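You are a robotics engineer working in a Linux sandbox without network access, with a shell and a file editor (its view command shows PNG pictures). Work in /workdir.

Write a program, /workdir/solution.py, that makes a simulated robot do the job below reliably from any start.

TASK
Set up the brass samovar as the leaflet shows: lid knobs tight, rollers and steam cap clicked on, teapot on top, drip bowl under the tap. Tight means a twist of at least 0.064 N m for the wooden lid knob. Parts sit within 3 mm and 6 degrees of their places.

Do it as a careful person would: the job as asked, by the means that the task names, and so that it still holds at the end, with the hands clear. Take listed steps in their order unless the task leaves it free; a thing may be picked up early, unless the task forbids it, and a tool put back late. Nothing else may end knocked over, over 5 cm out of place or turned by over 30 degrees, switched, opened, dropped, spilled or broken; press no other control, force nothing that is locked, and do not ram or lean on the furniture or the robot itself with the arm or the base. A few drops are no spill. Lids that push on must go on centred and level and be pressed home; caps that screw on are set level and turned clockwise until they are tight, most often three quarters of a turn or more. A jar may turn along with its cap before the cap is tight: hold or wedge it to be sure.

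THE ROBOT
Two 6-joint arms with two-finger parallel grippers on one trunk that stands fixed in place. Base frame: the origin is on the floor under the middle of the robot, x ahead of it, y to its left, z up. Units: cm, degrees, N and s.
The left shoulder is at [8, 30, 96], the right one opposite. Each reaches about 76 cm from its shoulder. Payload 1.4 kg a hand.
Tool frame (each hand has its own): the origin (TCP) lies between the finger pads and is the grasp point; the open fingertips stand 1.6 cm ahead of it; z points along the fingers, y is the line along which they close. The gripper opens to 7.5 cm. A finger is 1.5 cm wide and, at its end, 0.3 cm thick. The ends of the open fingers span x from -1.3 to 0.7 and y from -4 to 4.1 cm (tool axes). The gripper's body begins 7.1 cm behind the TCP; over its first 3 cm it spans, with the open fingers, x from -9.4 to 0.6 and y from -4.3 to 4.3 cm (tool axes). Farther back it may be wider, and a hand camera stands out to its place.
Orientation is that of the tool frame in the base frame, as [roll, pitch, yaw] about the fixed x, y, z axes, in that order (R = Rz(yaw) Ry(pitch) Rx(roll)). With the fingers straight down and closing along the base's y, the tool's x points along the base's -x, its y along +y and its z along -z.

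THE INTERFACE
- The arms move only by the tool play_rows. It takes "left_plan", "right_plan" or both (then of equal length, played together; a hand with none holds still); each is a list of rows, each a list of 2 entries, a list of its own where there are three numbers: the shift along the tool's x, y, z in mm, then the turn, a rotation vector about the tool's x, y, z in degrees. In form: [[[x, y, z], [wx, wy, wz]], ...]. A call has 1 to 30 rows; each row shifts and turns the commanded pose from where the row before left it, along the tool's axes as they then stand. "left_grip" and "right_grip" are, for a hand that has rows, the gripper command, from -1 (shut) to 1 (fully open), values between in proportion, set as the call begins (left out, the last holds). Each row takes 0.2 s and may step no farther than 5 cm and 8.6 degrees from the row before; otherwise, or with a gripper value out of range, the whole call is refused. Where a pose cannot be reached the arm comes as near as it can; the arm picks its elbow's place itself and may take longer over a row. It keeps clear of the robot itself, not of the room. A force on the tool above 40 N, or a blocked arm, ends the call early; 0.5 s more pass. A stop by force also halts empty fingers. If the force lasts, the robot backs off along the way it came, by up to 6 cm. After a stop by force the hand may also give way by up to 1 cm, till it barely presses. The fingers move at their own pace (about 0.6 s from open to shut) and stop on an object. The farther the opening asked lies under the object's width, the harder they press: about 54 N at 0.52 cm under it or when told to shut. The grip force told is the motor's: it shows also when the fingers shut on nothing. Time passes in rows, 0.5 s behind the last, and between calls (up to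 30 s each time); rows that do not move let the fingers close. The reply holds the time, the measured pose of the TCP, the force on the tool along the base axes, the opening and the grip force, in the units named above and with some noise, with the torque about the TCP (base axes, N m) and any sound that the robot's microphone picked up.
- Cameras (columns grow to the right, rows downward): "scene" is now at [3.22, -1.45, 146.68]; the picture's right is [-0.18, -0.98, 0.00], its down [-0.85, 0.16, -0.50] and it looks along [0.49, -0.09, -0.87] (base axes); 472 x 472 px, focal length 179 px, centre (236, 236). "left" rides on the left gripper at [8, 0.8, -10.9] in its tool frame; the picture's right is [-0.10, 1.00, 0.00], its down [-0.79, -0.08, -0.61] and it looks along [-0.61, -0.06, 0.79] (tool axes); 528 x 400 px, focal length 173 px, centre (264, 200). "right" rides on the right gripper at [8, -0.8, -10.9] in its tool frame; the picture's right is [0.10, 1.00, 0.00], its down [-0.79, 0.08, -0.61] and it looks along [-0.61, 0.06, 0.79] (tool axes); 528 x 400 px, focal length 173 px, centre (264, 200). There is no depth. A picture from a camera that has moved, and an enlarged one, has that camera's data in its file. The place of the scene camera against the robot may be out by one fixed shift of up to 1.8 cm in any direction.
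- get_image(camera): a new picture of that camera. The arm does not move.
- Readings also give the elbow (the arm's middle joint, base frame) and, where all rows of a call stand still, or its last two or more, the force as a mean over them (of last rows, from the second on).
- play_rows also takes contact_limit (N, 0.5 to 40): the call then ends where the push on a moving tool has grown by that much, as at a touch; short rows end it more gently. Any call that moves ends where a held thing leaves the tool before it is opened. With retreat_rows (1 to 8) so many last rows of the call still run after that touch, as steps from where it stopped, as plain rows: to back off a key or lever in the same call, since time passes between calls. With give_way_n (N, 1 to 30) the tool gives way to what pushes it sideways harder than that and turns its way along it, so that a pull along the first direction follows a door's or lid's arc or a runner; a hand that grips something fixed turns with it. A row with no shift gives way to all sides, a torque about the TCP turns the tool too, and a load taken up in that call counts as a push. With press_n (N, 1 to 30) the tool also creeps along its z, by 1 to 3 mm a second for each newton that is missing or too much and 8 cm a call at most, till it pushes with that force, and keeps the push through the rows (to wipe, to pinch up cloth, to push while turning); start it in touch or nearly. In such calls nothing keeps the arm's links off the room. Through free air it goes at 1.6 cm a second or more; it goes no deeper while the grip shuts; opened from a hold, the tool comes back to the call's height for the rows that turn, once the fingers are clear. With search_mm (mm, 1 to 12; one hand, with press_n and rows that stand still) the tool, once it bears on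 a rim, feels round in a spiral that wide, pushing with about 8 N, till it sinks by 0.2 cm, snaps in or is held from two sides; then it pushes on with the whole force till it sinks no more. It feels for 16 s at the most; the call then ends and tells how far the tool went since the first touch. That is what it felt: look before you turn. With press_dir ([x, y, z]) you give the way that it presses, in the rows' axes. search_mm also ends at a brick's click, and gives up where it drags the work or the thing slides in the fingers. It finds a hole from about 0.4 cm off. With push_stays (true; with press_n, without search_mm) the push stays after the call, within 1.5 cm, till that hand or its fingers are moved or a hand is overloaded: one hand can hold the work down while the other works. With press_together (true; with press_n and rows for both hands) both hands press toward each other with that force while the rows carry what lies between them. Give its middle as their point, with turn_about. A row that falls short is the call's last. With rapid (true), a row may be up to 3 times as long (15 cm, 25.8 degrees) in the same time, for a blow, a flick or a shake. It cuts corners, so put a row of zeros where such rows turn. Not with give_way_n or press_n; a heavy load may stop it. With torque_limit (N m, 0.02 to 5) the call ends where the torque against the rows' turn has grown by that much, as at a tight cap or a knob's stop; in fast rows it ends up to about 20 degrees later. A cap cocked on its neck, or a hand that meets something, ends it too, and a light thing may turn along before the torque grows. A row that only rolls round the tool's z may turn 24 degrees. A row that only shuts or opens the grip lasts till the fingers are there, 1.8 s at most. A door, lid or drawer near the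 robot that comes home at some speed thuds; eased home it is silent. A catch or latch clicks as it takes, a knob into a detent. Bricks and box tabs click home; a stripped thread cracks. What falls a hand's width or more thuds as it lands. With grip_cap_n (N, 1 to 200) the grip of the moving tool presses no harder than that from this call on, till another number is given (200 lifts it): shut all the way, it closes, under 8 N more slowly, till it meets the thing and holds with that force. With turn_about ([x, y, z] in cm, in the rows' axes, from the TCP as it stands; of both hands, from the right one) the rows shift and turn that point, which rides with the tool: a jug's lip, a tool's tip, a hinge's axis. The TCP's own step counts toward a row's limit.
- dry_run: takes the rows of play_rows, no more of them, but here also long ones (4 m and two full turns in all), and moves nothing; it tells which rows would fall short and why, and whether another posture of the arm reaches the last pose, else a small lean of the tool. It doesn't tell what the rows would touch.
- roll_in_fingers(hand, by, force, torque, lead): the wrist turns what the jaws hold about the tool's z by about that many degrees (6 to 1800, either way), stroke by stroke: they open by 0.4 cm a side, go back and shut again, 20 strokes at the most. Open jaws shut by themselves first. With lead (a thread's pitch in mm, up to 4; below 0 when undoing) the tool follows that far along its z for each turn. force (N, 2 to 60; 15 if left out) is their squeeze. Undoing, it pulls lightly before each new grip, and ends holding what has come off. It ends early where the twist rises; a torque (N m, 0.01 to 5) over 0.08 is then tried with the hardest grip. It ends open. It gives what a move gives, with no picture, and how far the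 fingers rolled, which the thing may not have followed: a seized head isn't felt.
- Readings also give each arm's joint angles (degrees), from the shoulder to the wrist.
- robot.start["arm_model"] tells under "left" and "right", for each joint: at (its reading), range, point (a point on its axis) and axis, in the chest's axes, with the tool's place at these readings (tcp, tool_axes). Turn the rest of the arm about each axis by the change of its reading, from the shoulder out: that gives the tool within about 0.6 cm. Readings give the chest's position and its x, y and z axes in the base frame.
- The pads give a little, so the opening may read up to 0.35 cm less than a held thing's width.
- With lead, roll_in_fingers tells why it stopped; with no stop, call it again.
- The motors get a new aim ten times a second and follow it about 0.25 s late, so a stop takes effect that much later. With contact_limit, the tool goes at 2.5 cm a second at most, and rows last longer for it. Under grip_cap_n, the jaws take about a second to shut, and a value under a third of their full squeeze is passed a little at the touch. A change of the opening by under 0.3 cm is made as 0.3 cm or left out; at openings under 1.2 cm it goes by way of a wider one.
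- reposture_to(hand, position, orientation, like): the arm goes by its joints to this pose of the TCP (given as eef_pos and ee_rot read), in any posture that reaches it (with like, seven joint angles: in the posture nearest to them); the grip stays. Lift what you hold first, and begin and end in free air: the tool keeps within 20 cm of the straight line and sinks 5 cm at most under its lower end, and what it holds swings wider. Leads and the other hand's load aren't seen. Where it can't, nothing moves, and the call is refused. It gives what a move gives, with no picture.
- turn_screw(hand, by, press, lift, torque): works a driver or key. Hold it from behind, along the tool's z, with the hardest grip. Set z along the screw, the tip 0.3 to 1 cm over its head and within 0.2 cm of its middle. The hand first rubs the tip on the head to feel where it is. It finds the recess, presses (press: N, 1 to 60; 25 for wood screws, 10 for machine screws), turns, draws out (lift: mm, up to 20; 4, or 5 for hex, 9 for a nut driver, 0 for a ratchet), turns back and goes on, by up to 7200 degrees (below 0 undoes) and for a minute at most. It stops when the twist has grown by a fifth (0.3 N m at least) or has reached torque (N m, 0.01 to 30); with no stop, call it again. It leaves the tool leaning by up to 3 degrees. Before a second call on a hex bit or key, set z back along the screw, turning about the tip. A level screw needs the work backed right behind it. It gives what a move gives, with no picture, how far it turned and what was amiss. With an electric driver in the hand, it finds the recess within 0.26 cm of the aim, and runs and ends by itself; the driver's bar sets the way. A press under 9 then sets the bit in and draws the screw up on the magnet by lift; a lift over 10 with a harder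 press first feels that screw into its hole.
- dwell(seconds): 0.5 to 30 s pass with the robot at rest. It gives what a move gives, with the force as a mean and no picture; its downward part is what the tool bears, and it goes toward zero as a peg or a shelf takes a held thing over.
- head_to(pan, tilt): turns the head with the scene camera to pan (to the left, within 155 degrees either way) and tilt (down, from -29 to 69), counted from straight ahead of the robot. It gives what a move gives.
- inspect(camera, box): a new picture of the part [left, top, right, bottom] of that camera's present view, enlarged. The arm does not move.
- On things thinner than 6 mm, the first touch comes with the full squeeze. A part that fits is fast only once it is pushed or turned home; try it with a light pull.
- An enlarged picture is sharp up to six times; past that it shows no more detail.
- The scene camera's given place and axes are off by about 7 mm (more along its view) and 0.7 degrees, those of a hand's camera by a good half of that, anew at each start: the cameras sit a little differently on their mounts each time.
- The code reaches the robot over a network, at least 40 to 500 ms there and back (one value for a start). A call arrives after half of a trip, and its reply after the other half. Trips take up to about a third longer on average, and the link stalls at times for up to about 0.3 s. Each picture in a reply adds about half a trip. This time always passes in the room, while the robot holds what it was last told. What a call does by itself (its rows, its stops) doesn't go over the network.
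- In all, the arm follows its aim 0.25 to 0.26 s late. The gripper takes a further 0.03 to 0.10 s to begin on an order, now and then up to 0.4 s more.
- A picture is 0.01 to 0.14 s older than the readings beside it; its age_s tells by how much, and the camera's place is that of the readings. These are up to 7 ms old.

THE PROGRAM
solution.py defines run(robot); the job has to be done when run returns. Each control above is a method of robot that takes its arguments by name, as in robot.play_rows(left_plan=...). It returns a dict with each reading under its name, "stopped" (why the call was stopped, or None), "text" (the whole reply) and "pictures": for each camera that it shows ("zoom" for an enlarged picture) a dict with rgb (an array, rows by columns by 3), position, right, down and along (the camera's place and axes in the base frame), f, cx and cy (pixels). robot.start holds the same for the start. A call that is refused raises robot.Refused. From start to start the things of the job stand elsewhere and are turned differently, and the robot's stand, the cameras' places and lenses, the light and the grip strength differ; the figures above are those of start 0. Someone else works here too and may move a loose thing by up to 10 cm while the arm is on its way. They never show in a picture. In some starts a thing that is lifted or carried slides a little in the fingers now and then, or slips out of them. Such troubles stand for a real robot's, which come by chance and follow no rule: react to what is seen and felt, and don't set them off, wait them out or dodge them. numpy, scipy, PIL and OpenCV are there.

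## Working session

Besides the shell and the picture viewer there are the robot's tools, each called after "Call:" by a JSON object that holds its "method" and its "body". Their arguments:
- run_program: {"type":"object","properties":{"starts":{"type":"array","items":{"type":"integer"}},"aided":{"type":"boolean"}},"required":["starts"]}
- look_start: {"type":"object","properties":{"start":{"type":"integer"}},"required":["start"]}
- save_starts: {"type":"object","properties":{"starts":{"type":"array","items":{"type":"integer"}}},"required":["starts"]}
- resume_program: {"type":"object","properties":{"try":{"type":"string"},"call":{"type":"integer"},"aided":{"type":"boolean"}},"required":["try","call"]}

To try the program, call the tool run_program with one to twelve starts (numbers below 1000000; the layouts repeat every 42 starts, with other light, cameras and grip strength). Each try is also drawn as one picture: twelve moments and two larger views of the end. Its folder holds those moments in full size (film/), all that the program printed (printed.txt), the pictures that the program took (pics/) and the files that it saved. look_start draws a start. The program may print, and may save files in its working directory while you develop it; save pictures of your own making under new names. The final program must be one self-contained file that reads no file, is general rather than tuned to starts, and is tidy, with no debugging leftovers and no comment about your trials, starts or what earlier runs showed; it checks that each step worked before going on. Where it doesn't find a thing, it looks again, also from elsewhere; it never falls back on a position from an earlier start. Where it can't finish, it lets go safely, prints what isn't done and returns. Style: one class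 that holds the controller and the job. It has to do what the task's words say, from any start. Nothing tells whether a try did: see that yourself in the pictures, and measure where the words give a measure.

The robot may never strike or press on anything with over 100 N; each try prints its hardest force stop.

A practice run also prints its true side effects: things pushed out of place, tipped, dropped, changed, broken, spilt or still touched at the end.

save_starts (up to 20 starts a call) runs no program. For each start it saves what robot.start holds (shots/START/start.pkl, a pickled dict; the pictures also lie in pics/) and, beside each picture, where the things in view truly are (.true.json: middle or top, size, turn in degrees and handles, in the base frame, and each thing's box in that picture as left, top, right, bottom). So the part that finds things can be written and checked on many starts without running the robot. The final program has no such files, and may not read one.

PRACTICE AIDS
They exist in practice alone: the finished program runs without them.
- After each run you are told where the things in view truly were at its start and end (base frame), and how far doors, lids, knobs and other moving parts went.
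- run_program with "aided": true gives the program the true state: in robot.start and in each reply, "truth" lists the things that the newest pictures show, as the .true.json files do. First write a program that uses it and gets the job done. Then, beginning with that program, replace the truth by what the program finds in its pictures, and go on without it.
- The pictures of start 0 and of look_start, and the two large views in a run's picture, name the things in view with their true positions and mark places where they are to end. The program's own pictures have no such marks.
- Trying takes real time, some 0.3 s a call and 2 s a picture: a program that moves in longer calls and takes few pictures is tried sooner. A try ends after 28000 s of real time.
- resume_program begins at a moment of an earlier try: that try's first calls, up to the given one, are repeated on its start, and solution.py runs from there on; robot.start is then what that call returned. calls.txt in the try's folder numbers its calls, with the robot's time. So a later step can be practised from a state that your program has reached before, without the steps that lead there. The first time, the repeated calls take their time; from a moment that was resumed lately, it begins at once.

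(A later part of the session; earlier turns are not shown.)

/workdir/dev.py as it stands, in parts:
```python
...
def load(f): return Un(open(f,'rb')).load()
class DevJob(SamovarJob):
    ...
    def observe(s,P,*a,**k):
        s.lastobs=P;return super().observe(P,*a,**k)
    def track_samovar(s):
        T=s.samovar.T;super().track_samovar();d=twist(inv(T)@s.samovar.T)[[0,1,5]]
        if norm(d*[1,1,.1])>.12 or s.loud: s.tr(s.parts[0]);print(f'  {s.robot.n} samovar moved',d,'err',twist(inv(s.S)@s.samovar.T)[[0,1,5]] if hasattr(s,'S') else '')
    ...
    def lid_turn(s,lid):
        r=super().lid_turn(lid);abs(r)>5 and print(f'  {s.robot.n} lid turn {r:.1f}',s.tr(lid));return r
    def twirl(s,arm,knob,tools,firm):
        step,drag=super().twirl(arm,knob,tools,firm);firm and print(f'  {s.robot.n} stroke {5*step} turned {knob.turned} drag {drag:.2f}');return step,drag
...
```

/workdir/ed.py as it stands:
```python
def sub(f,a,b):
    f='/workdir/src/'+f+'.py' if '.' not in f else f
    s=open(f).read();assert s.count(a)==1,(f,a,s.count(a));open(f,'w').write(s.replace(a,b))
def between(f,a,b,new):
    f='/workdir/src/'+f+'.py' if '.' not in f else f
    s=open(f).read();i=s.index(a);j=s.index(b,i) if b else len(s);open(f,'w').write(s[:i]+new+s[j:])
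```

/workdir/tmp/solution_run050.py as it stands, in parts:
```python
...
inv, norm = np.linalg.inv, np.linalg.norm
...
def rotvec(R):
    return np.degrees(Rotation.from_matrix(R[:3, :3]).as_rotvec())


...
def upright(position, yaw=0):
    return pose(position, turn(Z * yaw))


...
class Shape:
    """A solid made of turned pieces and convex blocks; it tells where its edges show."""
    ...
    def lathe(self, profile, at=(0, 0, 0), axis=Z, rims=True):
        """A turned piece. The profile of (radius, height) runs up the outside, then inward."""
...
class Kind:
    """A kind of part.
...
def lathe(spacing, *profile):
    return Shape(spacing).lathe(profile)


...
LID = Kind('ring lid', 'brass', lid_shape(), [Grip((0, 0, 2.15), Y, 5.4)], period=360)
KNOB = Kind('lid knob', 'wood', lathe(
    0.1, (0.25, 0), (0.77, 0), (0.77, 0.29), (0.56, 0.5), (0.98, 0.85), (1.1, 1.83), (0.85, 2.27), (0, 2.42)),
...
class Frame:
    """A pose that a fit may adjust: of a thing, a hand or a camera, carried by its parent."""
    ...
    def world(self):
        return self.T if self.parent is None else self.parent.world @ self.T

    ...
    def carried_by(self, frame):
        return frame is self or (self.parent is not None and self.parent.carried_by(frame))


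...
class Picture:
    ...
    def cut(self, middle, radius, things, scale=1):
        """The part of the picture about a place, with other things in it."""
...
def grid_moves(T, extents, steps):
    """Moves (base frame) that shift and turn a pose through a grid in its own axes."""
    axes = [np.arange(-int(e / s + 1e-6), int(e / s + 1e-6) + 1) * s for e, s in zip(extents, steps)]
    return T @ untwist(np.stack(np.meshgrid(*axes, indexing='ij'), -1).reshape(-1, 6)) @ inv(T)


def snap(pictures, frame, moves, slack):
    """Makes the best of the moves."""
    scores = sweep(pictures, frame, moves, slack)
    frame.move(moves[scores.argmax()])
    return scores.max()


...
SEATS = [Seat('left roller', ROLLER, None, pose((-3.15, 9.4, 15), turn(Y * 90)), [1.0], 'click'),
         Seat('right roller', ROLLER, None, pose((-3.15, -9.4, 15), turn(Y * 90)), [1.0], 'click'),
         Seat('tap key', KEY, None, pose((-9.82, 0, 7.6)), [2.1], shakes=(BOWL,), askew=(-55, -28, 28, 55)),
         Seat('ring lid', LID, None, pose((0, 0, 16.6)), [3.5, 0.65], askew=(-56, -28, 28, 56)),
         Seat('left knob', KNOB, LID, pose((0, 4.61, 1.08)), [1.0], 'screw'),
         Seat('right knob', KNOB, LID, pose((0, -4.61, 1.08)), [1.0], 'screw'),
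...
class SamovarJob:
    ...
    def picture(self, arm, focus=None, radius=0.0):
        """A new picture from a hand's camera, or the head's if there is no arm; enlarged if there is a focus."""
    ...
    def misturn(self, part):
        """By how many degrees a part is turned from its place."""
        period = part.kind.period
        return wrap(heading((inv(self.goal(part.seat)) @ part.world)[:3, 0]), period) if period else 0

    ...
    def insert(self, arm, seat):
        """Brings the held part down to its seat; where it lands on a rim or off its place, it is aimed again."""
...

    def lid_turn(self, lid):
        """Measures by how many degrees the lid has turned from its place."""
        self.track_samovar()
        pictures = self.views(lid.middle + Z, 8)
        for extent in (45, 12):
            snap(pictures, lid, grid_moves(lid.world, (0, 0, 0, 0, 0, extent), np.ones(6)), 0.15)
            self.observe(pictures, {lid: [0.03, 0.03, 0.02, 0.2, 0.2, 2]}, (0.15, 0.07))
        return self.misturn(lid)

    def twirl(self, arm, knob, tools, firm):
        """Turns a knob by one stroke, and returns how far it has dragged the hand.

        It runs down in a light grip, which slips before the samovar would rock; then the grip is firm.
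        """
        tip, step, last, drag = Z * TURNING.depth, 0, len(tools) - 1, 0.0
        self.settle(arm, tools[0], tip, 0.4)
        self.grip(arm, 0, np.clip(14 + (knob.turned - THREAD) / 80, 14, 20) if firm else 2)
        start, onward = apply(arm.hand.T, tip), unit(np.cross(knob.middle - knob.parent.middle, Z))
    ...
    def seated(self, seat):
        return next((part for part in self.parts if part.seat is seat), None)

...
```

```bash
cd /workdir; sed -n 88,312p src/d_fit.py; grep -n "def lid_shape" -A10 src/c_parts.py
```

```text
    def project(self, points):
        local = apply(inv(self.camera.world), points)
        return local[..., :2] / np.maximum(local[..., 2:], 1e-3) * self.f + self.centre, local[..., 2]

    def ray(self, pixel):
        return self.camera.world[:3, :3] @ unit(np.r_[(np.asarray(pixel) - self.centre) / self.f, 1])

    def holds(self, pixels, border=2):
        return ((pixels > border) & (pixels < self.size - 1 - border)).all(-1)

    def sample(self, image, points):
        """The image's values where the points show, for those in the picture."""
        pixels = self.project(points)[0]
        u, v = np.round(np.clip(pixels, 0, self.size - 1)).astype(int).T
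        return (image[v, u].T * self.holds(pixels)).T

    @cached_property
    def chroma(self):
        return -np.diff(np.log(self.smooth + 8)).astype(np.float32)

    def coloured(self, colour):
        red, yellow = np.moveaxis(self.chroma - self.cast, -1, 0)
        if colour == 'brass':
            return (yellow > 0.3 + 1.1 * np.maximum(red, 0)) & (red > -0.15)
        if colour == 'wood':
            return (red > 0.2) & (yellow < 0.95 * red)
        return (red > -0.07) & (red < 0.2) & (yellow < 0.3)

    def hidden(self, points, but=None):
        things = [thing for thing in dict.fromkeys(self.things + self.screens) if thing is not but]
        return hidden_by(things, self.camera.world[:3, 3], points)

    def edges(self, thing):
        """The thing's visible edge points: place, pixel, outward pixel normal, depth, outline or not."""
        T, eye = thing.world, self.camera.world[:3, 3]
        points, tangents, normals, outline = thing.shape.edges(apply(inv(T), eye))
        points, tangents, normals = apply(T, points), tangents @ T[:3, :3].T, normals @ T[:3, :3].T
        pixels, depth = self.project(points)
        along = self.project(points + 0.01 * tangents)[0] - pixels
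        keep = self.holds(pixels) & (depth > 2) & (norm(along, axis=1) * depth > 0.002 * self.f)
        index = np.flatnonzero(keep)
        index = index[~self.hidden(points[index] + 0.03 * normals[index])]
        # One point for every few pixels is enough.
        index = index[np.unique((pixels[index] // 3) @ [1, 1000], return_index=True)[1]]
        side = unit(along[index, ::-1] * [1, -1])
        outward = self.project(points[index] + 0.01 * normals[index])[0] - pixels[index]
        side *= np.where((side * outward).sum(1) < 0, -1, 1)[:, None]
        return points[index], pixels[index], side, depth[index], outline[index]

    def _strength(self, tensor, normals):
        xx, xy, yy = np.moveaxis(tensor, -1, 0)
        nx, ny = normals[..., 0], normals[..., 1]
        square = np.maximum(xx * nx * nx + 2 * xy * nx * ny + yy * ny * ny, 0)
        return np.maximum(np.sqrt(square) - 1.5 * np.sqrt(np.maximum(xx + yy - square, 0)), 0)

    def peaks(self, pixels, normals, span):
        """Edge peaks along each normal: their offsets in pixels and their weights from 0 to 1."""
        steps = np.arange(-span - 1, span + 2)
        grid = (pixels[:, None] + steps[:, None] * normals[:, None]).astype(np.float32)
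        g = self._strength(cv2.remap(self.tensor, grid, None, cv2.INTER_LINEAR), normals[:, None])
        left, mid, right = g[:, :-2], g[:, 1:-1], g[:, 2:]
        offsets = steps[1:-1] + np.clip(0.5 * (right - left) / (2 * mid - left - right + 1e-6), -0.5, 0.5)
        return offsets, np.where((mid >= left) & (mid > right), mid ** 2 / (mid ** 2 + self.grain ** 2), 0)

    def edge_maps(self, slack):
        """Edge weight in each of 12 directions, spread by the slack in pixels."""
        slack = int(round(slack))
        if slack not in self.maps:
            maps = []
            for angle in np.arange(12) * np.pi / 12:
                g = self._strength(self.tensor, np.array([np.cos(angle), np.sin(angle)], np.float32))
                g = g * g / (g * g + (1.5 * self.grain) ** 2)
                if slack:
                    g = cv2.dilate(g, cv2.getStructuringElement(cv2.MORPH_ELLIPSE, (2 * slack + 1,) * 2))
                    g = cv2.GaussianBlur(g, (0, 0), 0.6 * slack)
                maps.append(g - 0.6 * cv2.blur(g, (8 * slack + 15,) * 2))
            self.maps[slack] = np.array(maps, np.float32)
        return self.maps[slack]

    def support(self, thing, within=1.5):
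        """How well the picture bears out the thing's edges, from 0 to 1, and how many were tried."""
        _, pixels, normals, depth, outline = self.edges(thing)
        if not len(pixels):
            return 0.0, 0
        within = np.maximum(within, 0.03 * self.f / depth)[:, None]
        offsets, weights = self.peaks(pixels, normals, int(within.max()) + 2)
        best = (weights * np.exp(-0.5 * (offsets / within) ** 2)).max(1)
        return float(np.average(best, weights=np.where(outline, 1, 0.4))), len(pixels)

    def tint(self, part):
        """The share of the part's visible surface that has its colour."""
        points = apply(part.world, part.shape.surface[::len(part.shape.surface) // 200 + 1])
        points = points[self.holds(self.project(points)[0]) & ~self.hidden(points, but=part)]
        return float(self.sample(self.coloured(part.kind.colour), points).mean()) if len(points) else 0.0

    def score(self, part):
        """How sure it is, by edges and colour, that the part is there."""
        support, count = self.support(part)
        return support * min(1.0, 0.3 + self.tint(part)) * (count > 15)


def doubt_about(frame, shifts, turns):
    """A covariance in a thing's own axes, from deviations along and about the base's axes at its middle."""
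    A = inv(adjoint(frame.world)) @ adjoint(pose(frame.middle))
    return A @ np.diag(np.maximum(np.r_[shifts, turns], 0.01) ** 2) @ A.T


def information(sigmas):
    sigmas = np.asarray(sigmas, float)
    return inv(sigmas) if sigmas.ndim == 2 else np.diag(1 / np.maximum(sigmas, 1e-3) ** 2)


def fit(pictures, free, slacks=(0.3, 0.12, 0.05), priors=None):
    """Adjusts the free frames till the things' edges lie on those in the pictures.

    free maps each frame to its doubt: six standard deviations along and about its own axes, or a
    covariance. Each slack, in cm, is how far from the model a round looks for edges.
    Returns the covariance of each free frame.
    """
    frames = list(free)
    priors = {f: (priors or {}).get(f, f.T).copy() for f in frames}
    prior = np.zeros((6 * len(frames),) * 2)
    for i, frame in enumerate(frames):
        prior[6 * i:6 * i + 6, 6 * i:6 * i + 6] = information(free[frame])
    normal = prior
    for slack in slacks:
        terms, adjoints = [], [adjoint(f.world) for f in frames]
        for picture in pictures:
            for thing in picture.things:
                signs = [thing.carried_by(f) - picture.camera.carried_by(f) for f in frames]
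                points, pixels, normals, depth, outline = picture.edges(thing) if any(signs) else [[]] * 5
                if len(points) < 4:
                    continue
                slope = np.c_[normals, -(normals * (pixels - picture.centre)).sum(1) / picture.f]
                slope = (slope * (picture.f / depth)[:, None]) @ picture.camera.world[:3, :3].T
                rows = np.c_[slope, np.radians(np.cross(points, slope))]
                width = np.clip(slack * picture.f / depth, 0.9, 20)
                noise = np.hypot(0.5, 0.02 * picture.f / depth) * np.sqrt(np.maximum(len(points) / 40, 1))
                terms.append((np.hstack([s * rows @ A for s, A in zip(signs, adjoints)]), width,
                              np.where(outline, 1, 0.5) / noise ** 2,
                              *picture.peaks(pixels, normals, int(2.5 * width.max()) + 1)))
        drift = np.concatenate([twist(inv(priors[f]) @ f.T) for f in frames])
        step = np.zeros(len(prior))
        for narrowing in (1, 1, 1, 0.8, 0.65, 0.5, 0.5):
            normal, pull = prior.copy(), -prior @ drift
            for J, width, trust, offsets, weights in terms:
                width = np.maximum(width * narrowing, 0.8)
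                likely = weights * np.exp(-0.5 * ((offsets - (J @ step)[:, None]) / width[:, None]) ** 2)
                total = likely.sum(1)
                target = (likely ** 2 * offsets).sum(1) / ((likely ** 2).sum(1) + 1e-30)
                w = trust * total / (total + 0.25)
                normal += J.T @ (J * w[:, None])
                pull += J.T @ (w * target)
            step = np.linalg.solve(normal, pull)
        for i, frame in enumerate(frames):
            frame.T = frame.T @ untwist(step[6 * i:6 * i + 6])
    covariance = inv(normal)
    return {f: covariance[6 * i:6 * i + 6, 6 * i:6 * i + 6] for i, f in enumerate(frames)}


def sweep(pictures, frame, moves, slack):
    """Scores each of many small moves (4x4, base frame) of a frame by the edges in the pictures."""
    scores, total = np.zeros(len(moves)), 1e-9
    for picture in pictures:
        for thing in picture.things:
            sign = thing.carried_by(frame) - picture.camera.carried_by(frame)
            points, _, normals, depth, outline = picture.edges(thing) if sign else [[]] * 5
            if len(points) < 4:
                continue
            pick = np.unique(np.linspace(0, len(points) - 1, 150).astype(int))
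            weights = np.where(outline[pick], 1, 0.5) * (len(points) / len(pick)) ** 0.5
            maps = picture.edge_maps(np.clip(slack * picture.f / np.median(depth), 0, 10))
            bins = np.round(np.arctan2(normals[pick, 1], normals[pick, 0]) * 12 / np.pi).astype(int) % 12
            M = (inv(picture.camera.world) @ (moves if sign > 0 else inv(moves))).astype(np.float32)
            local = M[:, :3, :3] @ points[pick].T.astype(np.float32) + M[:, :3, 3:]
            scale = picture.f / np.maximum(local[:, 2], 0.5)
            u, v = ((local[:, k] * scale + picture.centre[k] + 0.5).astype(int) for k in (0, 1))
            inside = (u >= 0) & (v >= 0) & (u < picture.size[0]) & (v < picture.size[1])
            scores += (maps[bins, v * inside, u * inside] * inside) @ weights
            total += weights.sum()
    return scores / total


def grid_moves(T, extents, steps):
    """Moves (base frame) that shift and turn a pose through a grid in its own axes."""
    axes = [np.arange(-int(e / s + 1e-6), int(e / s + 1e-6) + 1) * s for e, s in zip(extents, steps)]
    return T @ untwist(np.stack(np.meshgrid(*axes, indexing='ij'), -1).reshape(-1, 6)) @ inv(T)


def snap(pictures, frame, moves, slack):
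    """Makes the best of the moves."""
    scores = sweep(pictures, frame, moves, slack)
    frame.move(moves[scores.argmax()])
    return scores.max()


def search(pictures, frame, doubt, slacks, count=3000):
    """Finds where a frame's edges fit best within its doubt, by ever finer random tries."""
    root, start = np.linalg.cholesky(inv(information(doubt))), frame.world
    best = np.zeros((1, 6))
    for k, slack in enumerate(slacks):
        tries = best[RANDOM.integers(len(best), size=count)] + RANDOM.normal(size=(count, 6)) * 1.2 * 0.4 ** k
        tries[:len(best)] = best
        scores = sweep(pictures, frame, start @ untwist(tries @ root.T) @ inv(frame.world), slack)
        best = tries[np.argsort(0.002 * (tries ** 2).sum(1) - scores)[:count // 100]]
        frame.move(start @ untwist(root @ best[0]) @ inv(frame.world))


def seek(pictures, part, doubt, margin=0.06):
    """Searches for a part within the doubt, and moves it if it fits better there by the margin; tells if it did."""
    views = [picture.cut(part.middle, 2 * part.shape.reach + 3, [part]) for picture in pictures]

    def support():
        values, counts = np.array([view.support(part) for view in views]).T
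        return np.average(values, weights=counts + 1e-3)

    start, before = part.T, support()
    search(views, part, doubt, (0.25, 0.12, 0.06), 2500)
    fit(views, {part: doubt}, (0.1, 0.05), {part: start})
    better = support() > max(before + margin, 0.2)
    part.T = part.T if better else start
    return better

20:def lid_shape():
21-    shape = Shape(0.25).lathe([(5.4, 0), (5.64, 0), (5.64, 0.5), (6.6, 0.5), (6.6, 0.8), (4.5, 1.1), (2.7, 1.3),
22-                               (2.7, 2.21), (2.59, 2.44), (2.27, 2.44), (2.27, 0.6), (5.4, 0.6)])
23-    shape.spacing = 0.13
24-    for y in (-4.61, 4.61):
25-        shape.lathe([(0.23, 1.1), (0.23, 1.96), (0.16, 2.06), (0, 2.06)], (0, y, 0))
26-    return shape.lathe([(0.4, 1.1), (0.4, 1.75), (0.32, 1.87), (0, 1.87)], (-4.63, 0, 0))
27-
28-
29-def key_shape():
30-    shape = Shape(0.15).lathe([(0, 0), (0.34, 0), (0.47, 0.27), (0.47, 2.1), (0.84, 2.1), (0.84, 2.29), (0.36, 2.53),
```

```bash
cd /workdir; sed -n 43,75p runs/051_start35/screw.txt | cut -c1-150; python3 - <<'EOF'
import pickle,numpy as np
np.set_printoptions(precision=2,suppress=True,linewidth=200)
L=pickle.load(open('/workdir/runs/051_start35/log.pk','rb'))
for l in L:
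    if 476<=l['n']<=490: print(l['n'],l['h'],'r',l['r'],'c-r',l['c']-l['r'],'w',l['w'],l['F'],l['t'])
EOF
grep -l "left the tool" runs/04[4-9]*/printed.txt runs/05*/printed.txt runs/04[4-9]*/log.txt 2>/dev/null
```

```text
466 w2.11 [ 0.05 -0.    1.61] az -59 Mz 0.08 T480 true [-0.62  4.63 19.  ] y66 t0 [60.97 -8.57]
467 w3.09 [-0.08 -0.07  1.46] az -59 Mz 0.0 T540 true [-0.62  4.63 19.  ] y66 t0 [60.97 -8.57]
468 w3.09 [0.01 0.15 1.47] az   0 Mz -0.03 T540 true [-0.53  4.75 19.  ] y65 t0 [60.97 -8.57]
469 w3.09 [-0.01 -0.06  1.89] az  -0 Mz 0.02 T540 true [-0.53  4.75 19.  ] y65 t0 [60.97 -8.57]
470 w2.06 [0.04 0.   1.82] az  -0 Mz -0.02 T540 true [-0.53  4.75 19.  ] y65 t0 [60.97 -8.57]
471 w2.02 [ 0.08 -0.    1.67] az -60 Mz 0.08 T540 true [-0.62  4.63 19.  ] y10 t0 [60.97 -8.57]
472 w3.13 [-0.02 -0.14  1.74] az -60 Mz -0.03 T600 true [-0.62  4.63 19.  ] y10 t0 [60.97 -8.57]
476 w3.13 [-0.03  0.04  1.32] az   0 Mz -0.02 T600 true [-0.62  4.63 19.  ] y10 t0 [60.97 -8.57]
477 w3.13 [-0.    0.26  1.46] az   0 Mz 0.01 T600 true [-0.62  4.63 19.  ] y10 t0 [60.97 -8.57]
478 w3.13 [-0.07  0.01  1.75] az   0 Mz -0.01 T600 true [-0.62  4.63 19.  ] y10 t0 [60.97 -8.57]
479 w2.11 [-0.   -0.04  1.46] az  -0 Mz -0.02 T600 true [-0.63  4.73 19.  ] y10 t0 [60.97 -8.57]
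480 w2.11 [ 0.02 -0.04  1.35] az -59 Mz 0.02 T600 true [-0.72  4.62 19.  ] y-50 t0[60.97 -8.57]
481 w3.09 [-0.05 -0.07  1.36] az -60 Mz 0.01 T660 true [-0.72  4.62 19.  ] y-50 t0[60.97 -8.57]
482 w3.09 [ 0.03 -0.05  1.56] az  -0 Mz -0.02 T660 true [-0.63  4.73 19.  ] y-50 t0[60.97 -8.57]
483 w3.09 [0.09 0.25 1.92] az   0 Mz 0.02 T660 true [-0.63  4.73 19.  ] y-50 t0[60.97 -8.57]
484 w2.14 [0.13 0.12 1.84] az  -0 Mz -0.04 T660 true [-0.63  4.73 19.  ] y-50 t0[60.97 -8.57]
525 w3.13 [-0.07 -0.1   4.35] az  25 Mz 0.04 T660 true [-0.14  4.8  19.  ] y-64 t0[60.97 -8.57]
527 w3.13 [0.05 0.04 1.9 ] az  25 Mz 0.06 T660 true [-0.14  4.8  19.  ] y-64 t0[60.97 -8.57]
528 w3.13 [-0.03  0.25  2.54] az  55 Mz 0.0 T660 true [-0.14  4.8  19.  ] y-63 t0[60.97 -8.57]
529 w3.13 [-0.05  0.08  1.71] az  55 Mz -0.03 T660 true [-0.14  4.8  19.  ] y-63 t0[60.97 -8.57]
530 w2.06 [0.14 0.06 1.83] az  55 Mz -0.02 T660 true [-0.33  4.77 19.  ] y-60 t0[60.97 -8.57]
531 w2.04 [-0.01 -0.02  1.66] az  -5 Mz 0.05 T660 true [-0.42  4.66 19.  ] y-115 t[60.97 -8.57]
532 w3.15 [0.11 0.   2.03] az  -5 Mz 0.05 T720 true [-0.42  4.66 19.  ] y-115 t[60.97 -8.57]
533 w3.15 [-0.06  0.24  2.56] az  55 Mz -0.01 T720 true [-0.42  4.66 19.  ] y-115 t[60.97 -8.57]
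534 w3.15 [0.02 0.07 1.89] az  55 Mz -0.03 T720 true [-0.42  4.66 19.  ] y-115 t[60.97 -8.57]
535 w2.09 [-0.06  0.1   2.11] az  55 Mz 0.01 T720 true [-0.52  4.65 19.  ] y-115 t[60.97 -8.57]
536 w2.09 [-0.04 -0.1   2.02] az  -5 Mz 0.07 T720 true [-0.52  4.65 19.  ] y-175 t[60.97 -8.57]
537 w3.20 [ 0.02 -0.14  1.79] az  -5 Mz 0.01 T780 true [-0.52  4.65 19.  ] y-175 t[60.97 -8.57]
541 w3.20 [-0.15  0.32  2.34] az  55 Mz -0.02 T780 true [-0.5   4.55 19.  ] y-175 t[60.97 -8.57]
542 w3.20 [-0.02 -0.04  2.14] az  55 Mz -0.03 T780 true [-0.5   4.55 19.  ] y-175 t[60.97 -8.57]
543 w2.11 [-0.    0.02  2.43] az  55 Mz 0.0 T780 true [-0.62  4.63 19.  ] y-174 t[60.97 -8.57]
544 w2.11 [-0.05  0.01  2.22] az  -5 Mz 0.04 T780 true [-0.6   4.53 19.  ] y128 t0[60.97 -8.57]
545 w3.11 [-0.09 -0.06  2.42] az  -5 Mz 0.02 T840 true [-0.6   4.53 19.  ] y128 t0[60.97 -8.57]
476 left r [ 37.58  52.7   59.7   11.91 121.7   18.51] c-r [ 0.26  1.04 -0.11  0.29  0.34  0.68] w 3.13 [-3.2, 1.5, 0.4] 859.8
477 left r [ 37.33  52.43  59.63  12.52 121.41  18.71] c-r [-0.05 -1.33 -0.78  0.61 -0.39  0.48] w 3.13 [0.8, 0.4, -1.2] 861.6
478 left r [ 37.54  52.43  59.03  13.02 121.41  18.79] c-r [ 0.19 -1.33 -0.37  0.11  0.    0.39] w 3.13 [-0.3, 0.6, -1.6] 863.2
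479 left r [ 37.51  52.36  60.27  11.18 121.29  18.61] c-r [ 0.02 -0.06 -0.8   1.29  0.14  0.17] w 2.11 [1.9, -1.2, 0.5] 865.8
480 left r [ 22.73  52.11  61.13  10.23  54.7  -17.38] c-r [-0.42  1.51 -0.7   1.31 -0.88 -0.26] w 2.11 [-3.3, 1.0, 1.1] 869.2
481 left r [ 22.79  51.99  61.31  10.21  54.7  -17.49] c-r [-0.07 -0.01  0.26 -0.53  0.    0.1 ] w 3.09 [1.0, -0.5, -0.6] 870.4
482 left r [ 37.53  52.52  59.71  11.7  121.48  18.78] c-r [0.21 0.95 0.2  0.19 0.38 0.45] w 3.09 [0.7, -0.8, 1.2] 874.9
483 left r [ 37.27  52.22  59.21  12.8  121.42  18.92] c-r [-0.   -1.16 -0.48  0.28 -0.43  0.27] w 3.09 [3.7, -1.9, -1.2] 876.6
484 left r [ 37.29  52.2   59.69  11.89 121.19  18.89] c-r [-0.03 -0.11 -0.04  0.4   0.24  0.01] w 2.14 [2.5, -2.0, 1.2] 878.6
486 left r [31.8  45.75 73.47 -0.41 95.3   3.9 ] c-r [-0.02  0.03 -0.06  0.03 -0.   -0.  ] w 2.06 [-0.1, -0.6, 0.2] 881.6
489 left r [31.81 45.78 73.42 -0.38 95.3   3.9 ] c-r [-0.02 -0.07  0.09 -0.02 -0.   -0.  ] w 3.06 [-0.3, -0.8, -0.4] 883.9
490 left r [31.97 40.81 75.41  2.81 95.52  3.98] c-r [ 0.3  -1.26  0.11  1.06  0.41  0.39] w 3.06 [2.8, -1.2, -0.8] 886.2
runs/045_start21/printed.txt
runs/045_start22/printed.txt
runs/045_start27/printed.txt
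runs/045_start29/printed.txt
runs/050_start35/printed.txt
runs/049_start58/log.txt
```

```bash
cd /workdir; sed -n 1,104p src/b_shape.py; sed -n 1,72p src/d_fit.py; ls runs/051_start35 | head -80 | tr '\n' ' '; ls -d runs/04[6-9]*/
```

```text
# ---------------------------------------------------------------- shapes

class Shape:
    """A solid made of turned pieces and convex blocks; it tells where its edges show."""

    def __init__(self, spacing):
        self.spacing = spacing
        self.cones, self.blocks = np.zeros((0, 9)), []
        self.creases, self.sides = np.zeros((0, 14)), np.zeros((0, 16))
        self.cloud = np.zeros((0, 3))

    def _count(self, length):
        return int(np.ceil(length / self.spacing))

    def lathe(self, profile, at=(0, 0, 0), axis=Z, rims=True):
        """A turned piece. The profile of (radius, height) runs up the outside, then inward."""
        profile, at, axis = np.array(profile, float), np.array(at, float), unit(axis)
        steps = np.diff(profile, axis=0)
        normals = unit(steps[:, ::-1] * [1, -1])
        e1, e2 = across(axis)
        for (r, h), step, n in zip(profile, steps, normals):
            rise = step[1] if abs(step[1]) > 1e-3 else 1e-3
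            self.cones = np.vstack([self.cones, np.r_[at + h * axis, axis, rise, r, step[0] / rise]])
            if n[0] > 0.05:
                count = self._count(norm(step))
                rows = [np.r_[at + (h + k * step[1]) * axis, axis, r + k * step[0], n, step, side, 0, 0, 0, 0]
                        for k in (np.arange(count) + 0.5) / count for side in (-1, 1)]
                self.sides = np.vstack([self.sides, rows])
        for (r, h), n1, n2 in zip(profile[1:], normals, normals[1:]):
            if not rims or n1[0] * n2[1] - n1[1] * n2[0] <= 0:
                continue
            angles = np.linspace(0, 2 * np.pi, max(12, self._count(2 * np.pi * r)), endpoint=False)
            out = np.outer(np.cos(angles), e1) + np.outer(np.sin(angles), e2)
            rows = np.c_[at + h * axis + r * out, np.cross(axis, out), n1[0] * out + n1[1] * axis,
                         n2[0] * out + n2[1] * axis, np.full(len(out), n1 @ n2 < 0.72), np.zeros(len(out))]
            self.creases = np.vstack([self.creases, rows])
        for a, b in zip(profile, profile[1:]):
            for r, h in np.linspace(a, b, self._count(norm(b - a)) + 1):
                angles = np.linspace(0, 2 * np.pi, 1 + self._count(2 * np.pi * r), endpoint=False)[:, None]
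                self.cloud = np.vstack([self.cloud, at + h * axis + r * (np.cos(angles) * e1 + np.sin(angles) * e2)])
        return self

    def tube(self, points, radii):
        points = np.array(points, float)
        radii = np.broadcast_to(radii, len(points))
        for a, b, ra, rb in zip(points, points[1:], radii, radii[1:]):
            self.lathe([(ra, 0), (rb, norm(b - a))], a, b - a, rims=False)
        return self

    def block(self, points, edges=True):
        """The convex hull of the points."""
        points = np.array(points, float)
        hull = ConvexHull(points)
        self.blocks.append(np.unique(hull.equations.round(5), axis=0))
        for a, b, c in points[hull.simplices]:
            n = self._count(min(max(norm(b - a), norm(c - a)), 40 * self.spacing))
            u, v = np.triu_indices(n + 1)
            self.cloud = np.vstack([self.cloud, a + np.outer(u, b - a) / n + np.outer(n - v, c - a) / n])
        pairs = [(i, j) for i, near in enumerate(hull.neighbors) for j in near if j > i]
        for i, j in pairs if edges else []:
            n1, n2 = hull.equations[[i, j], :3]
            a, b = points[np.intersect1d(hull.simplices[i], hull.simplices[j])]
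            count = self._count(norm(b - a))
            if n1 @ n2 < 0.999:
                rows = [np.r_[a + k * (b - a), unit(b - a), n1, n2, n1 @ n2 < 0.72, 0]
                        for k in (np.arange(count) + 0.5) / count]
                self.creases = np.vstack([self.creases, rows])
        return self

    def box(self, xs, ys, zs, edges=True):
        return self.block(list(itertools.product(xs, ys, zs)), edges)

    @cached_property
    def middle(self):
        return (self.cloud.min(0) + self.cloud.max(0)) / 2

    @cached_property
    def reach(self):
        return norm(self.cloud - self.middle, axis=1).max() + 0.05

    @cached_property
    def surface(self):
        """Points spread evenly over the solid."""
        return self.cloud[np.unique(np.floor(self.cloud / (0.7 * self.spacing)), axis=0, return_index=True)[1]]

    def edges(self, eye):
        """Points, tangents and outward normals of the edges that face the eye, and which are outlines."""
        c, s = self.creases, self.sides
        facing = [((eye - c[:, :3]) * c[:, k:k + 3]).sum(1) > 0 for k in (6, 9)]
        outline = facing[0] != facing[1]
        shown = outline | (facing[0] & (c[:, 12] > 0))
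        axis, to_eye = s[:, 3:6], eye - s[:, :3]
        height = (to_eye * axis).sum(1)
        level = to_eye - height[:, None] * axis
        cos = (s[:, 7] * s[:, 6] - s[:, 8] * height) / (s[:, 7] * norm(level, axis=1) + 1e-9)
        sin = np.sqrt(np.clip(1 - cos ** 2, 0, 1)) * s[:, 11]
        out = cos[:, None] * unit(level) + sin[:, None] * np.cross(axis, unit(level))
        keep = np.r_[shown, np.abs(cos) < 0.98]
        return (np.vstack([c[:, :3], s[:, :3] + s[:, 6:7] * out])[keep],
                np.vstack([c[:, 3:6], unit(s[:, 9:10] * out + s[:, 10:11] * axis)])[keep],
                np.vstack([unit(c[:, 6:9] + c[:, 9:12]), s[:, 7:8] * out + s[:, 8:9] * axis])[keep],
                np.r_[outline, np.ones(len(s), bool)][keep])


# ---------------------------------------------------------------- fitting shapes to pictures

class Frame:
    """A pose that a fit may adjust: of a thing, a hand or a camera, carried by its parent."""

    def __init__(self, T, shape=None, parent=None):
        self.T, self.shape, self.parent = T.copy(), shape, parent

    @property
    def world(self):
        return self.T if self.parent is None else self.parent.world @ self.T

    @property
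    def middle(self):
        return apply(self.world, self.shape.middle)

    def move(self, M):
        """Makes a move that is given in the base frame."""
        self.T = self.T @ inv(self.world) @ M @ self.world

    def carried_by(self, frame):
        return frame is self or (self.parent is not None and self.parent.carried_by(frame))


class Part(Frame):
    """A part of the job: loose, held (a hand is its parent) or set on a seat (its carrier is).

    setbacks are, for each arm and hold, a cost that grows with each try, so that others get their turn.
    A knob has been turned by so many degrees, and has shown so many signs of stalling.
    """

    def __init__(self, kind, T):
        super().__init__(T, kind.shape)
        self.kind, self.seat, self.setbacks = kind, None, np.zeros((2, len(kind.tools)))
        self.examined = self.checked = self.fast = self.moved_aside = False
        self.turned = self.stalls = 0

    def attach(self, parent):
        self.T, self.parent = self.world if parent is None else inv(parent.world) @ self.world, parent

    def set(self, seat, carrier):
        self.attach(carrier)
        self.seat, self.checked, self.fast = seat, False, seat.fixing != 'screw'
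        self.turned = self.stalls = 0

    def unset(self):
        self.attach(None)
        self.seat, self.examined = None, False


def hidden_by(things, eye, points):
    hidden = np.zeros(len(points), bool)
    for thing in things if len(points) else []:
        local = inv(thing.world)
        hidden |= thing.shape.hides(apply(local, eye), apply(local, points))
    return hidden


class Picture:
    """One picture, the frame of its camera, and the things whose edges or bulk show in it."""

    def __init__(self, data, camera, things=(), screens=()):
        self.rgb, self.f = data['rgb'], data['f']
        self.centre = np.array([data['cx'], data['cy']]) - 0.5
        self.size = np.array(self.rgb.shape[1::-1])
        self.camera, self.things, self.screens = camera, list(things), list(screens)
        self.cast = data.get('cast', np.zeros(2))
        self.smooth, self.maps = cv2.GaussianBlur(self.rgb.astype(np.float32), (0, 0), 0.9), {}
        # Edges are taken from the root of the brightness, so that those of dark things count too.
        lifted = cv2.GaussianBlur(24 * np.sqrt(self.rgb + np.float32(10)), (0, 0), 1.1)
        gx, gy = (cv2.Sobel(lifted, cv2.CV_32F, *d, scale=1 / 8) for d in ((1, 0), (0, 1)))
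calls.txt ck_0081.pk ck_0163.pk ck_0221.pk ck_0320.pk ck_0521.pk ck_0607.pk ck_0628.pk film film.png log.pk log.txt pics printed.txt screw.txt solution.py v0034_examine.jpg v0037_sight.jpg v0039_sight.jpg v0043_hold.jpg v0046_hold.jpg v0051_watch.jpg v0056_watch.jpg v0060_watch.jpg v0063_watch.jpg v0068_watch.jpg v0080_sits.jpg v0088_examine.jpg v0091_sight.jpg v0093_sight.jpg v0097_hold.jpg v0100_hold.jpg v0111_examine.jpg v0118_sight.jpg v0120_sight.jpg v0124_hold.jpg v0128_hold.jpg v0133_watch.jpg v0138_watch.jpg v0141_watch.jpg v0148_watch.jpg v0162_sits.jpg v0169_examine.jpg v0172_sight.jpg v0174_sight.jpg v0178_hold.jpg v0182_hold.jpg v0186_watch.jpg v0189_watch.jpg v0197_watch.jpg v0206_watch.jpg v0213_watch.jpg v0220_sits.jpg v0227_examine.jpg v0230_sight.jpg v0232_sight.jpg v0236_hold.jpg v0239_hold.jpg v0250_examine.jpg v0257_sight.jpg v0259_sight.jpg v0263_hold.jpg v0266_hold.jpg v0271_watch.jpg v0276_watch.jpg v0282_watch.jpg v0289_watch.jpg v0294_watch.jpg v0299_watch.jpg v0303_watch.jpg v0309_watch.jpg v0319_sits.jpg v0327_examine.jpg v0330_sight.jpg v0332_sight.jpg v0336_hold.jpg v0339_hold.jpg v0350_examine.jpg v0357_sight.jpg v0359_sight.jpg runs/047_start21/
runs/048_start49/
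runs/048_start58/
runs/048_start63/
runs/049_start105/
runs/049_start49/
runs/049_start58/
runs/049_start63/
```

```bash
cd /workdir; cat > tmp/w.py <<'EOF'
import sys; sys.path.insert(0,'/workdir')
from ed import *
between('c_parts','def lid_shape():','def key_shape', '''def add_pins(shape):
    """Adds the lid's two threaded studs and its steam vent."""
    shape.spacing = 0.13
    for y in (-4.61, 4.61):
        shape.lathe([(0.23, 1.1), (0.23, 1.96), (0.16, 2.06), (0, 2.06)], (0, y, 0))
    return shape.lathe([(0.4, 1.1), (0.4, 1.75), (0.32, 1.87), (0, 1.87)], (-4.63, 0, 0))


def lid_shape():
    return add_pins(Shape(0.25).lathe([(5.4, 0), (5.64, 0), (5.64, 0.5), (6.6, 0.5), (6.6, 0.8), (4.5, 1.1), (2.7, 1.3),
                                       (2.7, 2.21), (2.59, 2.44), (2.27, 2.44), (2.27, 0.6), (5.4, 0.6)]))


''')
sub('c_parts',"KNOB = Kind('lid knob'","LID_PINS = add_pins(Shape(0.13))\nKNOB = Kind('lid knob'")
between('k_job','    def lid_turn(self, lid):','    def twirl(', '''    def lid_turn(self, lid):
        """Measures by how many degrees the lid has turned from its place; its pins and what they bear show that."""
        self.track_samovar()
        pictures, free = self.views(lid.middle + Z, 8), {lid: [0.03, 0.03, 0.02, 0.2, 0.2, 2]}
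        self.observe(pictures, free, (0.15, 0.07))
        marks = [Frame(np.eye(4), LID_PINS, lid)] + [part for part in self.parts if part.parent is lid and part.seat.fixing]
        views, start, found = [picture.cut(lid.middle, 10, marks) for picture in pictures], lid.T, []
        for yaw in range(-96, 97, 12):
            lid.T = start @ upright((0, 0, 0), yaw)
            score = snap(views, lid, grid_moves(lid.world, (0, 0, 0, 0, 0, 6), np.ones(6)), 0.12)
            found.append((score - abs(yaw) / 2000, lid.T))
        self.found = found
        lid.T = max(found, key=first)[1]
        self.observe(pictures, free, (0.15, 0.07))
        return self.misturn(lid)

''')
EOF
python3 tmp/w.py; cat > tlid.py <<'EOF'
"""tlid.py RUN... : lid_turn offline on the pictures before each checkpoint, from wrong beliefs"""
from dev import *
import glob,json,re,copy
from PIL import Image
def pics(run):
    fs=sorted((f for f in glob.glob(f'runs/{run}/pics/*.png') if not os.path.basename(f).startswith('000')),key=lambda f:int(os.path.basename(f).split('_')[0]))
    cs=[int(l.split()[0]) for l in open(f'runs/{run}/calls.txt') if l.split()[3] in('inspect','get_image')]
    assert len(fs)==len(cs),(len(fs),len(cs));return dict(zip(cs,fs))
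def data(f):
    d=json.load(open(f[:-4]+'.json'));d['rgb']=np.array(Image.open(f).convert('RGB'));return d
class R: pass
def test(a):
    run,n,fs=a;out=[]
    for mode in ('all','head'):
        res=[]
        for off in (0,9,-20,33,-47,65):
            J=object.__new__(SamovarJob);st,start=load(f'runs/{run}/ck_{n:04d}.pk');J.__dict__.update(st)
            J.robot=R();J.robot.start=start;J.track_samovar=lambda:None
            lid=J.seated(SEATS[3]);t0=J.misturn(lid);P=[]
            for f in fs:
                d=data(f);arm=min([*J.arms,None],key=lambda a:norm((a.camera if a else J.head).world[:3,3]-d['position']))
                J.enlarged=lambda *x:d
                if mode=='all' or not arm:P.append(J.picture(arm,lid.middle,8))
            J.views=lambda *x:P
            if not P: break
            lid.T=lid.T@upright((0,0,0),off);t=time.time();r=J.lid_turn(lid);t=time.time()-t
            s=''
            if off==0 and hasattr(J,'found'):
                best=max(J.found,key=first);others=[x for x,T in J.found if abs(rotvec(inv(T)@best[1])[2])>14];s=f'({best[0]:.2f}/{max(others):.2f})'
            res.append(f'{r-t0:.0f}{s}')
        out.append(f'{mode} '+' '.join(res))
    return f'{run} {n} on{sum(p.carried_by(lid) for p in J.parts)-1} p{len(fs)} '+' | '.join(out)+f' {t:.1f}s'
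if __name__=='__main__':
    jobs=[]
    for run in sys.argv[1:]:
        P=pics(run)
        for l in open(f'runs/{run}/log.txt'):
            m=re.match(r'CK (\d+) ring lid',l)
            if m:
                n=int(m[1]);fs=[]
                for k in range(n-1,0,-1):
                    if k not in P:break
                    fs.append(P[k])
                m=(len(fs)-1)//2
                jobs.append((run,n,fs[m:2*m][::-1]))
    from multiprocessing import Pool
    for r in Pool(2).imap(test,jobs):print(r,flush=True)
EOF
python3 -c "import dv"; time OMP_NUM_THREADS=1 python3 tlid.py 051_start35 049_start58 049_start49 049_start63 049_start105
```

```text
051_start35 320 on0 p3 all 0(0.56/0.28) 0 0 0 0 0 | head -0(0.57/0.37) -0 -0 -0 -0 -0 0.2s
051_start35 521 on1 p2 all 0(0.58/0.15) 0 0 0 0 0 | head 0(0.64/0.26) 0 0 0 0 0 0.3s
051_start35 628 on1 p2 all 0(0.61/0.11) 0 0 0 0 0 | head 0(0.65/0.21) 1 1 2 2 2 0.3s
049_start58 266 on0 p3 all -0(0.56/0.26) -0 -0 -0 -0 -0 | head 0(0.75/0.54) 0 0 0 0 0 0.2s
049_start58 457 on1 p2 all 0(0.63/0.12) 0 0 0 0 0 | head 0(0.62/0.23) 1 0 0 0 1 0.3s
049_start58 678 on2 p2 all 0(0.63/0.05) 0 0 0 0 0 | head -0(0.61/0.09) -0 -0 -0 -0 -0 0.3s
049_start58 741 on2 p2 all 0(0.64/0.05) -0 0 0 0 -0 | head -0(0.62/0.10) -0 -0 -0 -0 -0 0.3s
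049_start58 858 on3 p3 all -0(0.57/0.16) -0 -0 -0 -0 -0 | head -0(0.64/0.27) 0 0 -0 0 0 0.4s
049_start58 1023 on4 p3 all 0(0.55/0.18) 0 0 0 0 0 | head 0(0.52/0.22) 0 0 0 0 0 0.4s
049_start58 1299 on6 p2 all 0(0.58/0.28) 0 0 0 -0 0 | head 0(0.65/0.54) 0 0 0 0 0 0.4s
049_start49 310 on0 p3 all 0(0.58/0.24) 0 0 0 0 0 | head -0(0.65/0.44) -0 -0 -0 -0 -0 0.2s
049_start49 493 on1 p2 all 0(0.63/0.09) 0 0 0 0 0 | head -0(0.64/0.24) 0 0 0 0 0 0.3s
049_start49 800 on2 p2 all 0(0.58/0.07) 0 0 0 0 0 | head 0(0.63/0.06) -0 -0 -0 -0 0 0.3s
049_start49 909 on3 p3 all -0(0.59/0.16) -0 -0 -0 -0 -0 | head 0(0.66/0.24) 0 0 -0 -0 0 0.4s
049_start49 1009 on4 p3 all 0(0.56/0.16) 0 0 0 0 0 | head 0(0.59/0.23) 0 0 0 0 0 0.4s
049_start49 1241 on6 p2 all 0(0.59/0.17) 0 0 0 0 0 | head 0(0.63/0.24) 0 0 0 0 0 0.4s
049_start49 1323 on6 p2 all 0(0.58/0.17) 0 0 0 0 0 | head 0(0.62/0.24) 0 0 0 0 0 0.4s
049_start63 289 on0 p3 all 0(0.56/0.21) 0 0 0 0 0 | head -0(0.55/0.33) -0 -0 -0 -0 -0 0.2s
049_start63 535 on1 p2 all 0(0.63/0.11) 0 0 0 0 0 | head 0(0.62/0.15) 1 1 1 1 0 0.3s
049_start63 964 on2 p2 all 0(0.61/0.06) 0 0 0 0 0 | head 0(0.60/0.07) 0 0 0 0 0 0.4s
049_start63 1050 on2 p2 all 0(0.62/0.07) 0 0 -0 -0 0 | head 0(0.61/0.08) 0 0 0 0 0 0.4s
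049_start63 1147 on3 p3 all 0(0.52/0.07) 0 0 0 0 0 | head -6(0.00/-0.01) 3 -26 27 -53 59 0.4s
049_start63 1264 on4 p3 all -0(0.55/0.14) -0 -0 -0 -0 0 | head 0(0.57/0.19) 0 0 0 0 0 0.4s
049_start63 1506 on6 p2 all 0(0.59/0.14) 0 0 0 0 0 | head -0(0.61/0.23) -0 -0 -0 -0 -0 0.5s
049_start63 1597 on6 p2 all 0(0.57/0.29) 0 0 0 0 0 | head -18(0.65/0.57) -16 -0 -17 -0 -0 0.5s
049_start63 1687 on6 p2 all 0(0.59/0.24) 0 0 0 0 0 | head -0(0.62/0.20) -0 -0 -0 -0 -0 0.5s
049_start105 266 on0 p3 all 0(0.56/0.28) 0 0 0 0 0 | head -0(0.55/0.42) 0 -0 0 -0 -0 0.2s
049_start105 531 on1 p2 all 0(0.60/0.13) 0 0 0 0 0 | head 0(0.54/0.11) 0 0 0 0 0 0.3s
049_start105 788 on2 p2 all 0(0.59/0.07) 0 0 0 0 0 | head -0(0.56/0.09) -0 -0 -0 -0 -0 0.4s
049_start105 927 on3 p2 all -0(0.61/0.13) -0 -0 -0 -0 -0 | head -0(0.65/0.17) -0 -0 -0 -0 -0 0.4s
049_start105 1038 on4 p3 all -0(0.54/0.15) -0 -0 -0 -0 -0 | head -0(0.57/0.21) -0 -0 -0 -0 -0 0.5s
049_start105 1285 on6 p2 all -0(0.58/0.23) -0 -0 -0 -0 -0 | head 0(0.64/0.35) 0 0 0 0 0 0.5s
real	2m20.324s
user	4m30.574s
sys	0m1.652s
```

```bash
cd /workdir; python3 - <<'EOF'
from ed import *
sub('k_job',"""            found.append((score - abs(yaw) / 2000, lid.T))
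        self.found = found
""","""            found.append((score - 0.08 * bool(yaw), lid.T))
""")
EOF
python3 -c "import dv"; cat > solution.py <<'EOF'
def run(robot):
    s=robot.start
    print(s['text'][:900]); print(s.get('heard'))
    r=robot.inspect(camera='scene',box=[200,140,290,230])
    T=r['truth'];T=T['things'] if isinstance(T,dict) else T
    for t in T:
        if 'ring lid' in t['name'] or 'knob' in t['name'] or 'charcoal' in t['name']: print(t['name'],t['centre'],t['yaw'],t['tilt'])
    robot.get_image(camera='left')
EOF
```

```text
(no output)
```

Call:
{"method": "resume_program", "body": {"try": "050_start35", "call": 456, "aided": true}}

```text
start 35: the program ran to its end; ended at 781 s after 2 calls; force stops 0; side effects: none; picture: runs/052_start35/film.png
truly, at the start (base frame, cm): brass charcoal samovar middle [57.6, -8.1, 84.3], turned -98.0 degrees; brass ring lid middle [55.0, 13.3, 76.2], turned 20.0 degrees; brass tap key middle [50.1, 34.7, 77.0], turned -110.0 degrees; flue cap middle [59.3, -28.9, 76.2], turned 180.0 degrees; brass crown middle [48.5, -33.9, 78.0], turned 180.0 degrees; little blue teapot middle [52.9, -51.0, 78.2], turned 14.0 degrees; little teapot lid middle [41.3, -26.4, 75.6], turned -92.0 degrees; brass drip bowl middle [59.3, -36.7, 76.5], turned 180.0 degrees; wooden lid knob middle [65.0, 29.6, 75.2], turned -96.0 degrees; wooden handle roller middle [48.7, 24.7, 75.8], turned 90.0 degrees; wooden lid knob middle [69.3, 23.3, 75.2], turned -174.0 degrees; wooden handle roller middle [58.5, 24.7, 75.8], turned 90.0 degrees; small steam cap middle [52.3, -24.8, 75.7], turned -146.0 degrees; striped cutting board middle [53.5, 19.5, 75.3], turned 0.0 degrees; dark green enamel board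 middle [53.5, -35.5, 74.5], turned 180.0 degrees
truly, at the end (base frame, cm): brass charcoal samovar middle [57.4, -8.1, 84.3], turned -97.0 degrees; brass ring lid middle [60.9, -8.6, 91.8], turned -131.0 degrees; brass tap key middle [51.0, -7.3, 84.6], turned -99.0 degrees; flue cap middle [59.3, -28.9, 76.2], turned 180.0 degrees; brass crown middle [48.5, -33.9, 78.0], turned 180.0 degrees; little blue teapot middle [52.9, -51.0, 78.2], turned 14.0 degrees; little teapot lid middle [41.3, -26.4, 75.6], turned -92.0 degrees; brass drip bowl middle [59.3, -36.7, 76.5], turned 180.0 degrees; wooden lid knob middle [63.9, -5.2, 93.1], turned 94.0 degrees; wooden handle roller middle [62.0, 0.7, 89.0], turned 83.0 degrees; wooden handle roller middle [59.6, -17.9, 89.0], turned 82.0 degrees; small steam cap middle [52.3, -24.8, 75.7], turned -146.0 degrees; striped cutting board middle [53.5, 19.5, 75.3], turned 0.0 degrees; dark green enamel board middle [53.5, -35.5, 74.5], turned 180.0 degrees; samovar leaflet middle [87.8, 23.8, 87.3], turned -90.0 degrees
truly, parts that move: noodle machine crank turns from 0 (shut) to 360 (open) degrees: 0 at the start, 0 to 0 on the way, 0 at the end
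time_s: 781.1
left_eef_pos: [61.37, -2.92, 91.67]
left_ee_rot: [-174.2, 60.8, 145.7]
left_contact_force: [-1.2, -0.3, 1.2]
left_torque: [0.0, 0.0, -0.02]
left_grip_width: 0.0
left_finger_force: 25.5
left_joint angles: [28.1, 47.7, 0.0, 71.1, 1.0, 78.8, -3.1]
left_elbow: [24.99, 19.89, 113.8]
right_eef_pos: [18.11, -54.55, 107.33]
right_ee_rot: [-179.3, 23.8, 116.6]
right_contact_force: [-1.4, -0.2, -0.5]
right_torque: [0.04, 0.0, 0.01]
right_grip_width: 3.16
right_finger_force: 0.1
right_joint angles: [-63.4, -8.5, 0.0, 91.4, 73.3, 90.7, 0.0]
right_elbow: [5.22, -28.3, 122.1]
left joints allow a turn about the tool's z of: [110.0, -120.0]
chest position: [0.02, 0.0, 96.0]
chest axes: [[1.0, 0.0, 0.0], [0.0, 1.0, 0.0], [0.0, 0.0, 1.0]]
head pan, tilt: [0.0, 57.8]
stopped in row 8 (left hand): the held thing left the tool; the commanded pose is now the measured one
None
brass charcoal samovar [57.4, -8.1, 84.3] -97.0 0
brass ring lid [60.9, -8.6, 91.8] -131.0 0
wooden lid knob [63.9, -5.2, 93.1] 94.0 0
wooden lid knob [69.3, 23.3, 75.2] -174.0 0
```

```bash
cd /workdir; cp tmp/full.py solution.py; python3 - <<'EOF'
import glob,os,json,numpy as np
from PIL import Image,ImageDraw
run='050_start32'
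fs=sorted((f for f in glob.glob(f'runs/{run}/pics/*.png') if not os.path.basename(f).startswith('000')),key=lambda f:int(os.path.basename(f).split('_')[0]))
cs=[(int(l.split()[0]),float(l.split()[1])) for l in open(f'runs/{run}/calls.txt') if l.split()[3] in('inspect','get_image')]
sel=[];last=-99
for (n,t),f in zip(cs,fs):
    d=json.load(open(f[:-4]+'.json'))
    if 'zoom' in f and d['position'][2]>140 and 1050<d['f']<1200 and 560<t<2300 and t-last>22: sel.append((n,t,f,d));last=t
print(len(sel))
sel=sel[:63];S=210;cols=9
M=Image.new('RGB',(cols*S,-(-len(sel)//cols)*150))
for k,(n,t,f,d) in enumerate(sel):
    p=np.array([61.9,-4.4,92.5])-d['position'];z=p@d['along'];u=p@d['right']/z*d['f']+d['cx'];v=p@d['down']/z*d['f']+d['cy']
    i=Image.open(f).convert('RGB').crop((int(u-140),int(v-100),int(u+140),int(v+100))).resize((S,150),Image.LANCZOS);ImageDraw.Draw(i).text((3,3),f'{n} {t:.0f}s',fill='red');M.paste(i,(k%cols*S,k//cols*150))
M.save('tmp/a.png')
EOF
```

```text
0Traceback (most recent call last):
    fh = fp.fileno()
         ^^^^^^^^^
AttributeError: '_idat' object has no attribute 'fileno'

During handling of the above exception, another exception occurred:

Traceback (most recent call last):
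  File "<stdin>", line 16, in <module>
ValueError: cannot write empty image
```

View /workdir/tmp/a.png

```bash
cd /workdir; cat > lidfilm.py <<'EOF'
"""lidfilm.py RUN x y t0 t1 gap: head crops of the lid over time"""
import glob,os,json,sys,numpy as np
from PIL import Image,ImageDraw
run=sys.argv[1];x,y,t0,t1,gap=map(float,sys.argv[2:7])
fs=sorted((f for f in glob.glob(f'runs/{run}/pics/*.png') if not os.path.basename(f).startswith('000')),key=lambda f:int(os.path.basename(f).split('_')[0]))
cs=[(int(l.split()[0]),float(l.split()[1])) for l in open(f'runs/{run}/calls.txt') if l.split()[3] in('inspect','get_image')]
sel=[];last=-99
for (n,t),f in zip(cs,fs):
    d=json.load(open(f[:-4]+'.json'))
    if 'zoom' in f and d['position'][2]>140 and t0<t<t1 and t-last>gap:
        p=np.array([x,y,92.5])-d['position'];z=p@d['along'];u=p@d['right']/z*d['f']+d['cx'];v=p@d['down']/z*d['f']+d['cy']
        if 100<u<372 and 60<v<400: sel.append((n,t,f,u,v,d['f']/z));last=t
print(len(sel))
sel=sel[:72];S=210;cols=9
M=Image.new('RGB',(cols*S,-(-len(sel)//cols)*150))
for k,(n,t,f,u,v,s) in enumerate(sel):
    i=Image.open(f).convert('RGB').crop((int(u-10.5*s),int(v-7.5*s),int(u+10.5*s),int(v+7.5*s))).resize((S,150),Image.LANCZOS);ImageDraw.Draw(i).text((3,3),f'{n} {t:.0f}s',fill='red');M.paste(i,(k%cols*S,k//cols*150))
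M.save('tmp/a.png')
EOF
python3 lidfilm.py 050_start32 61.9 -4.4 600 2300 12
```

```text
53
```

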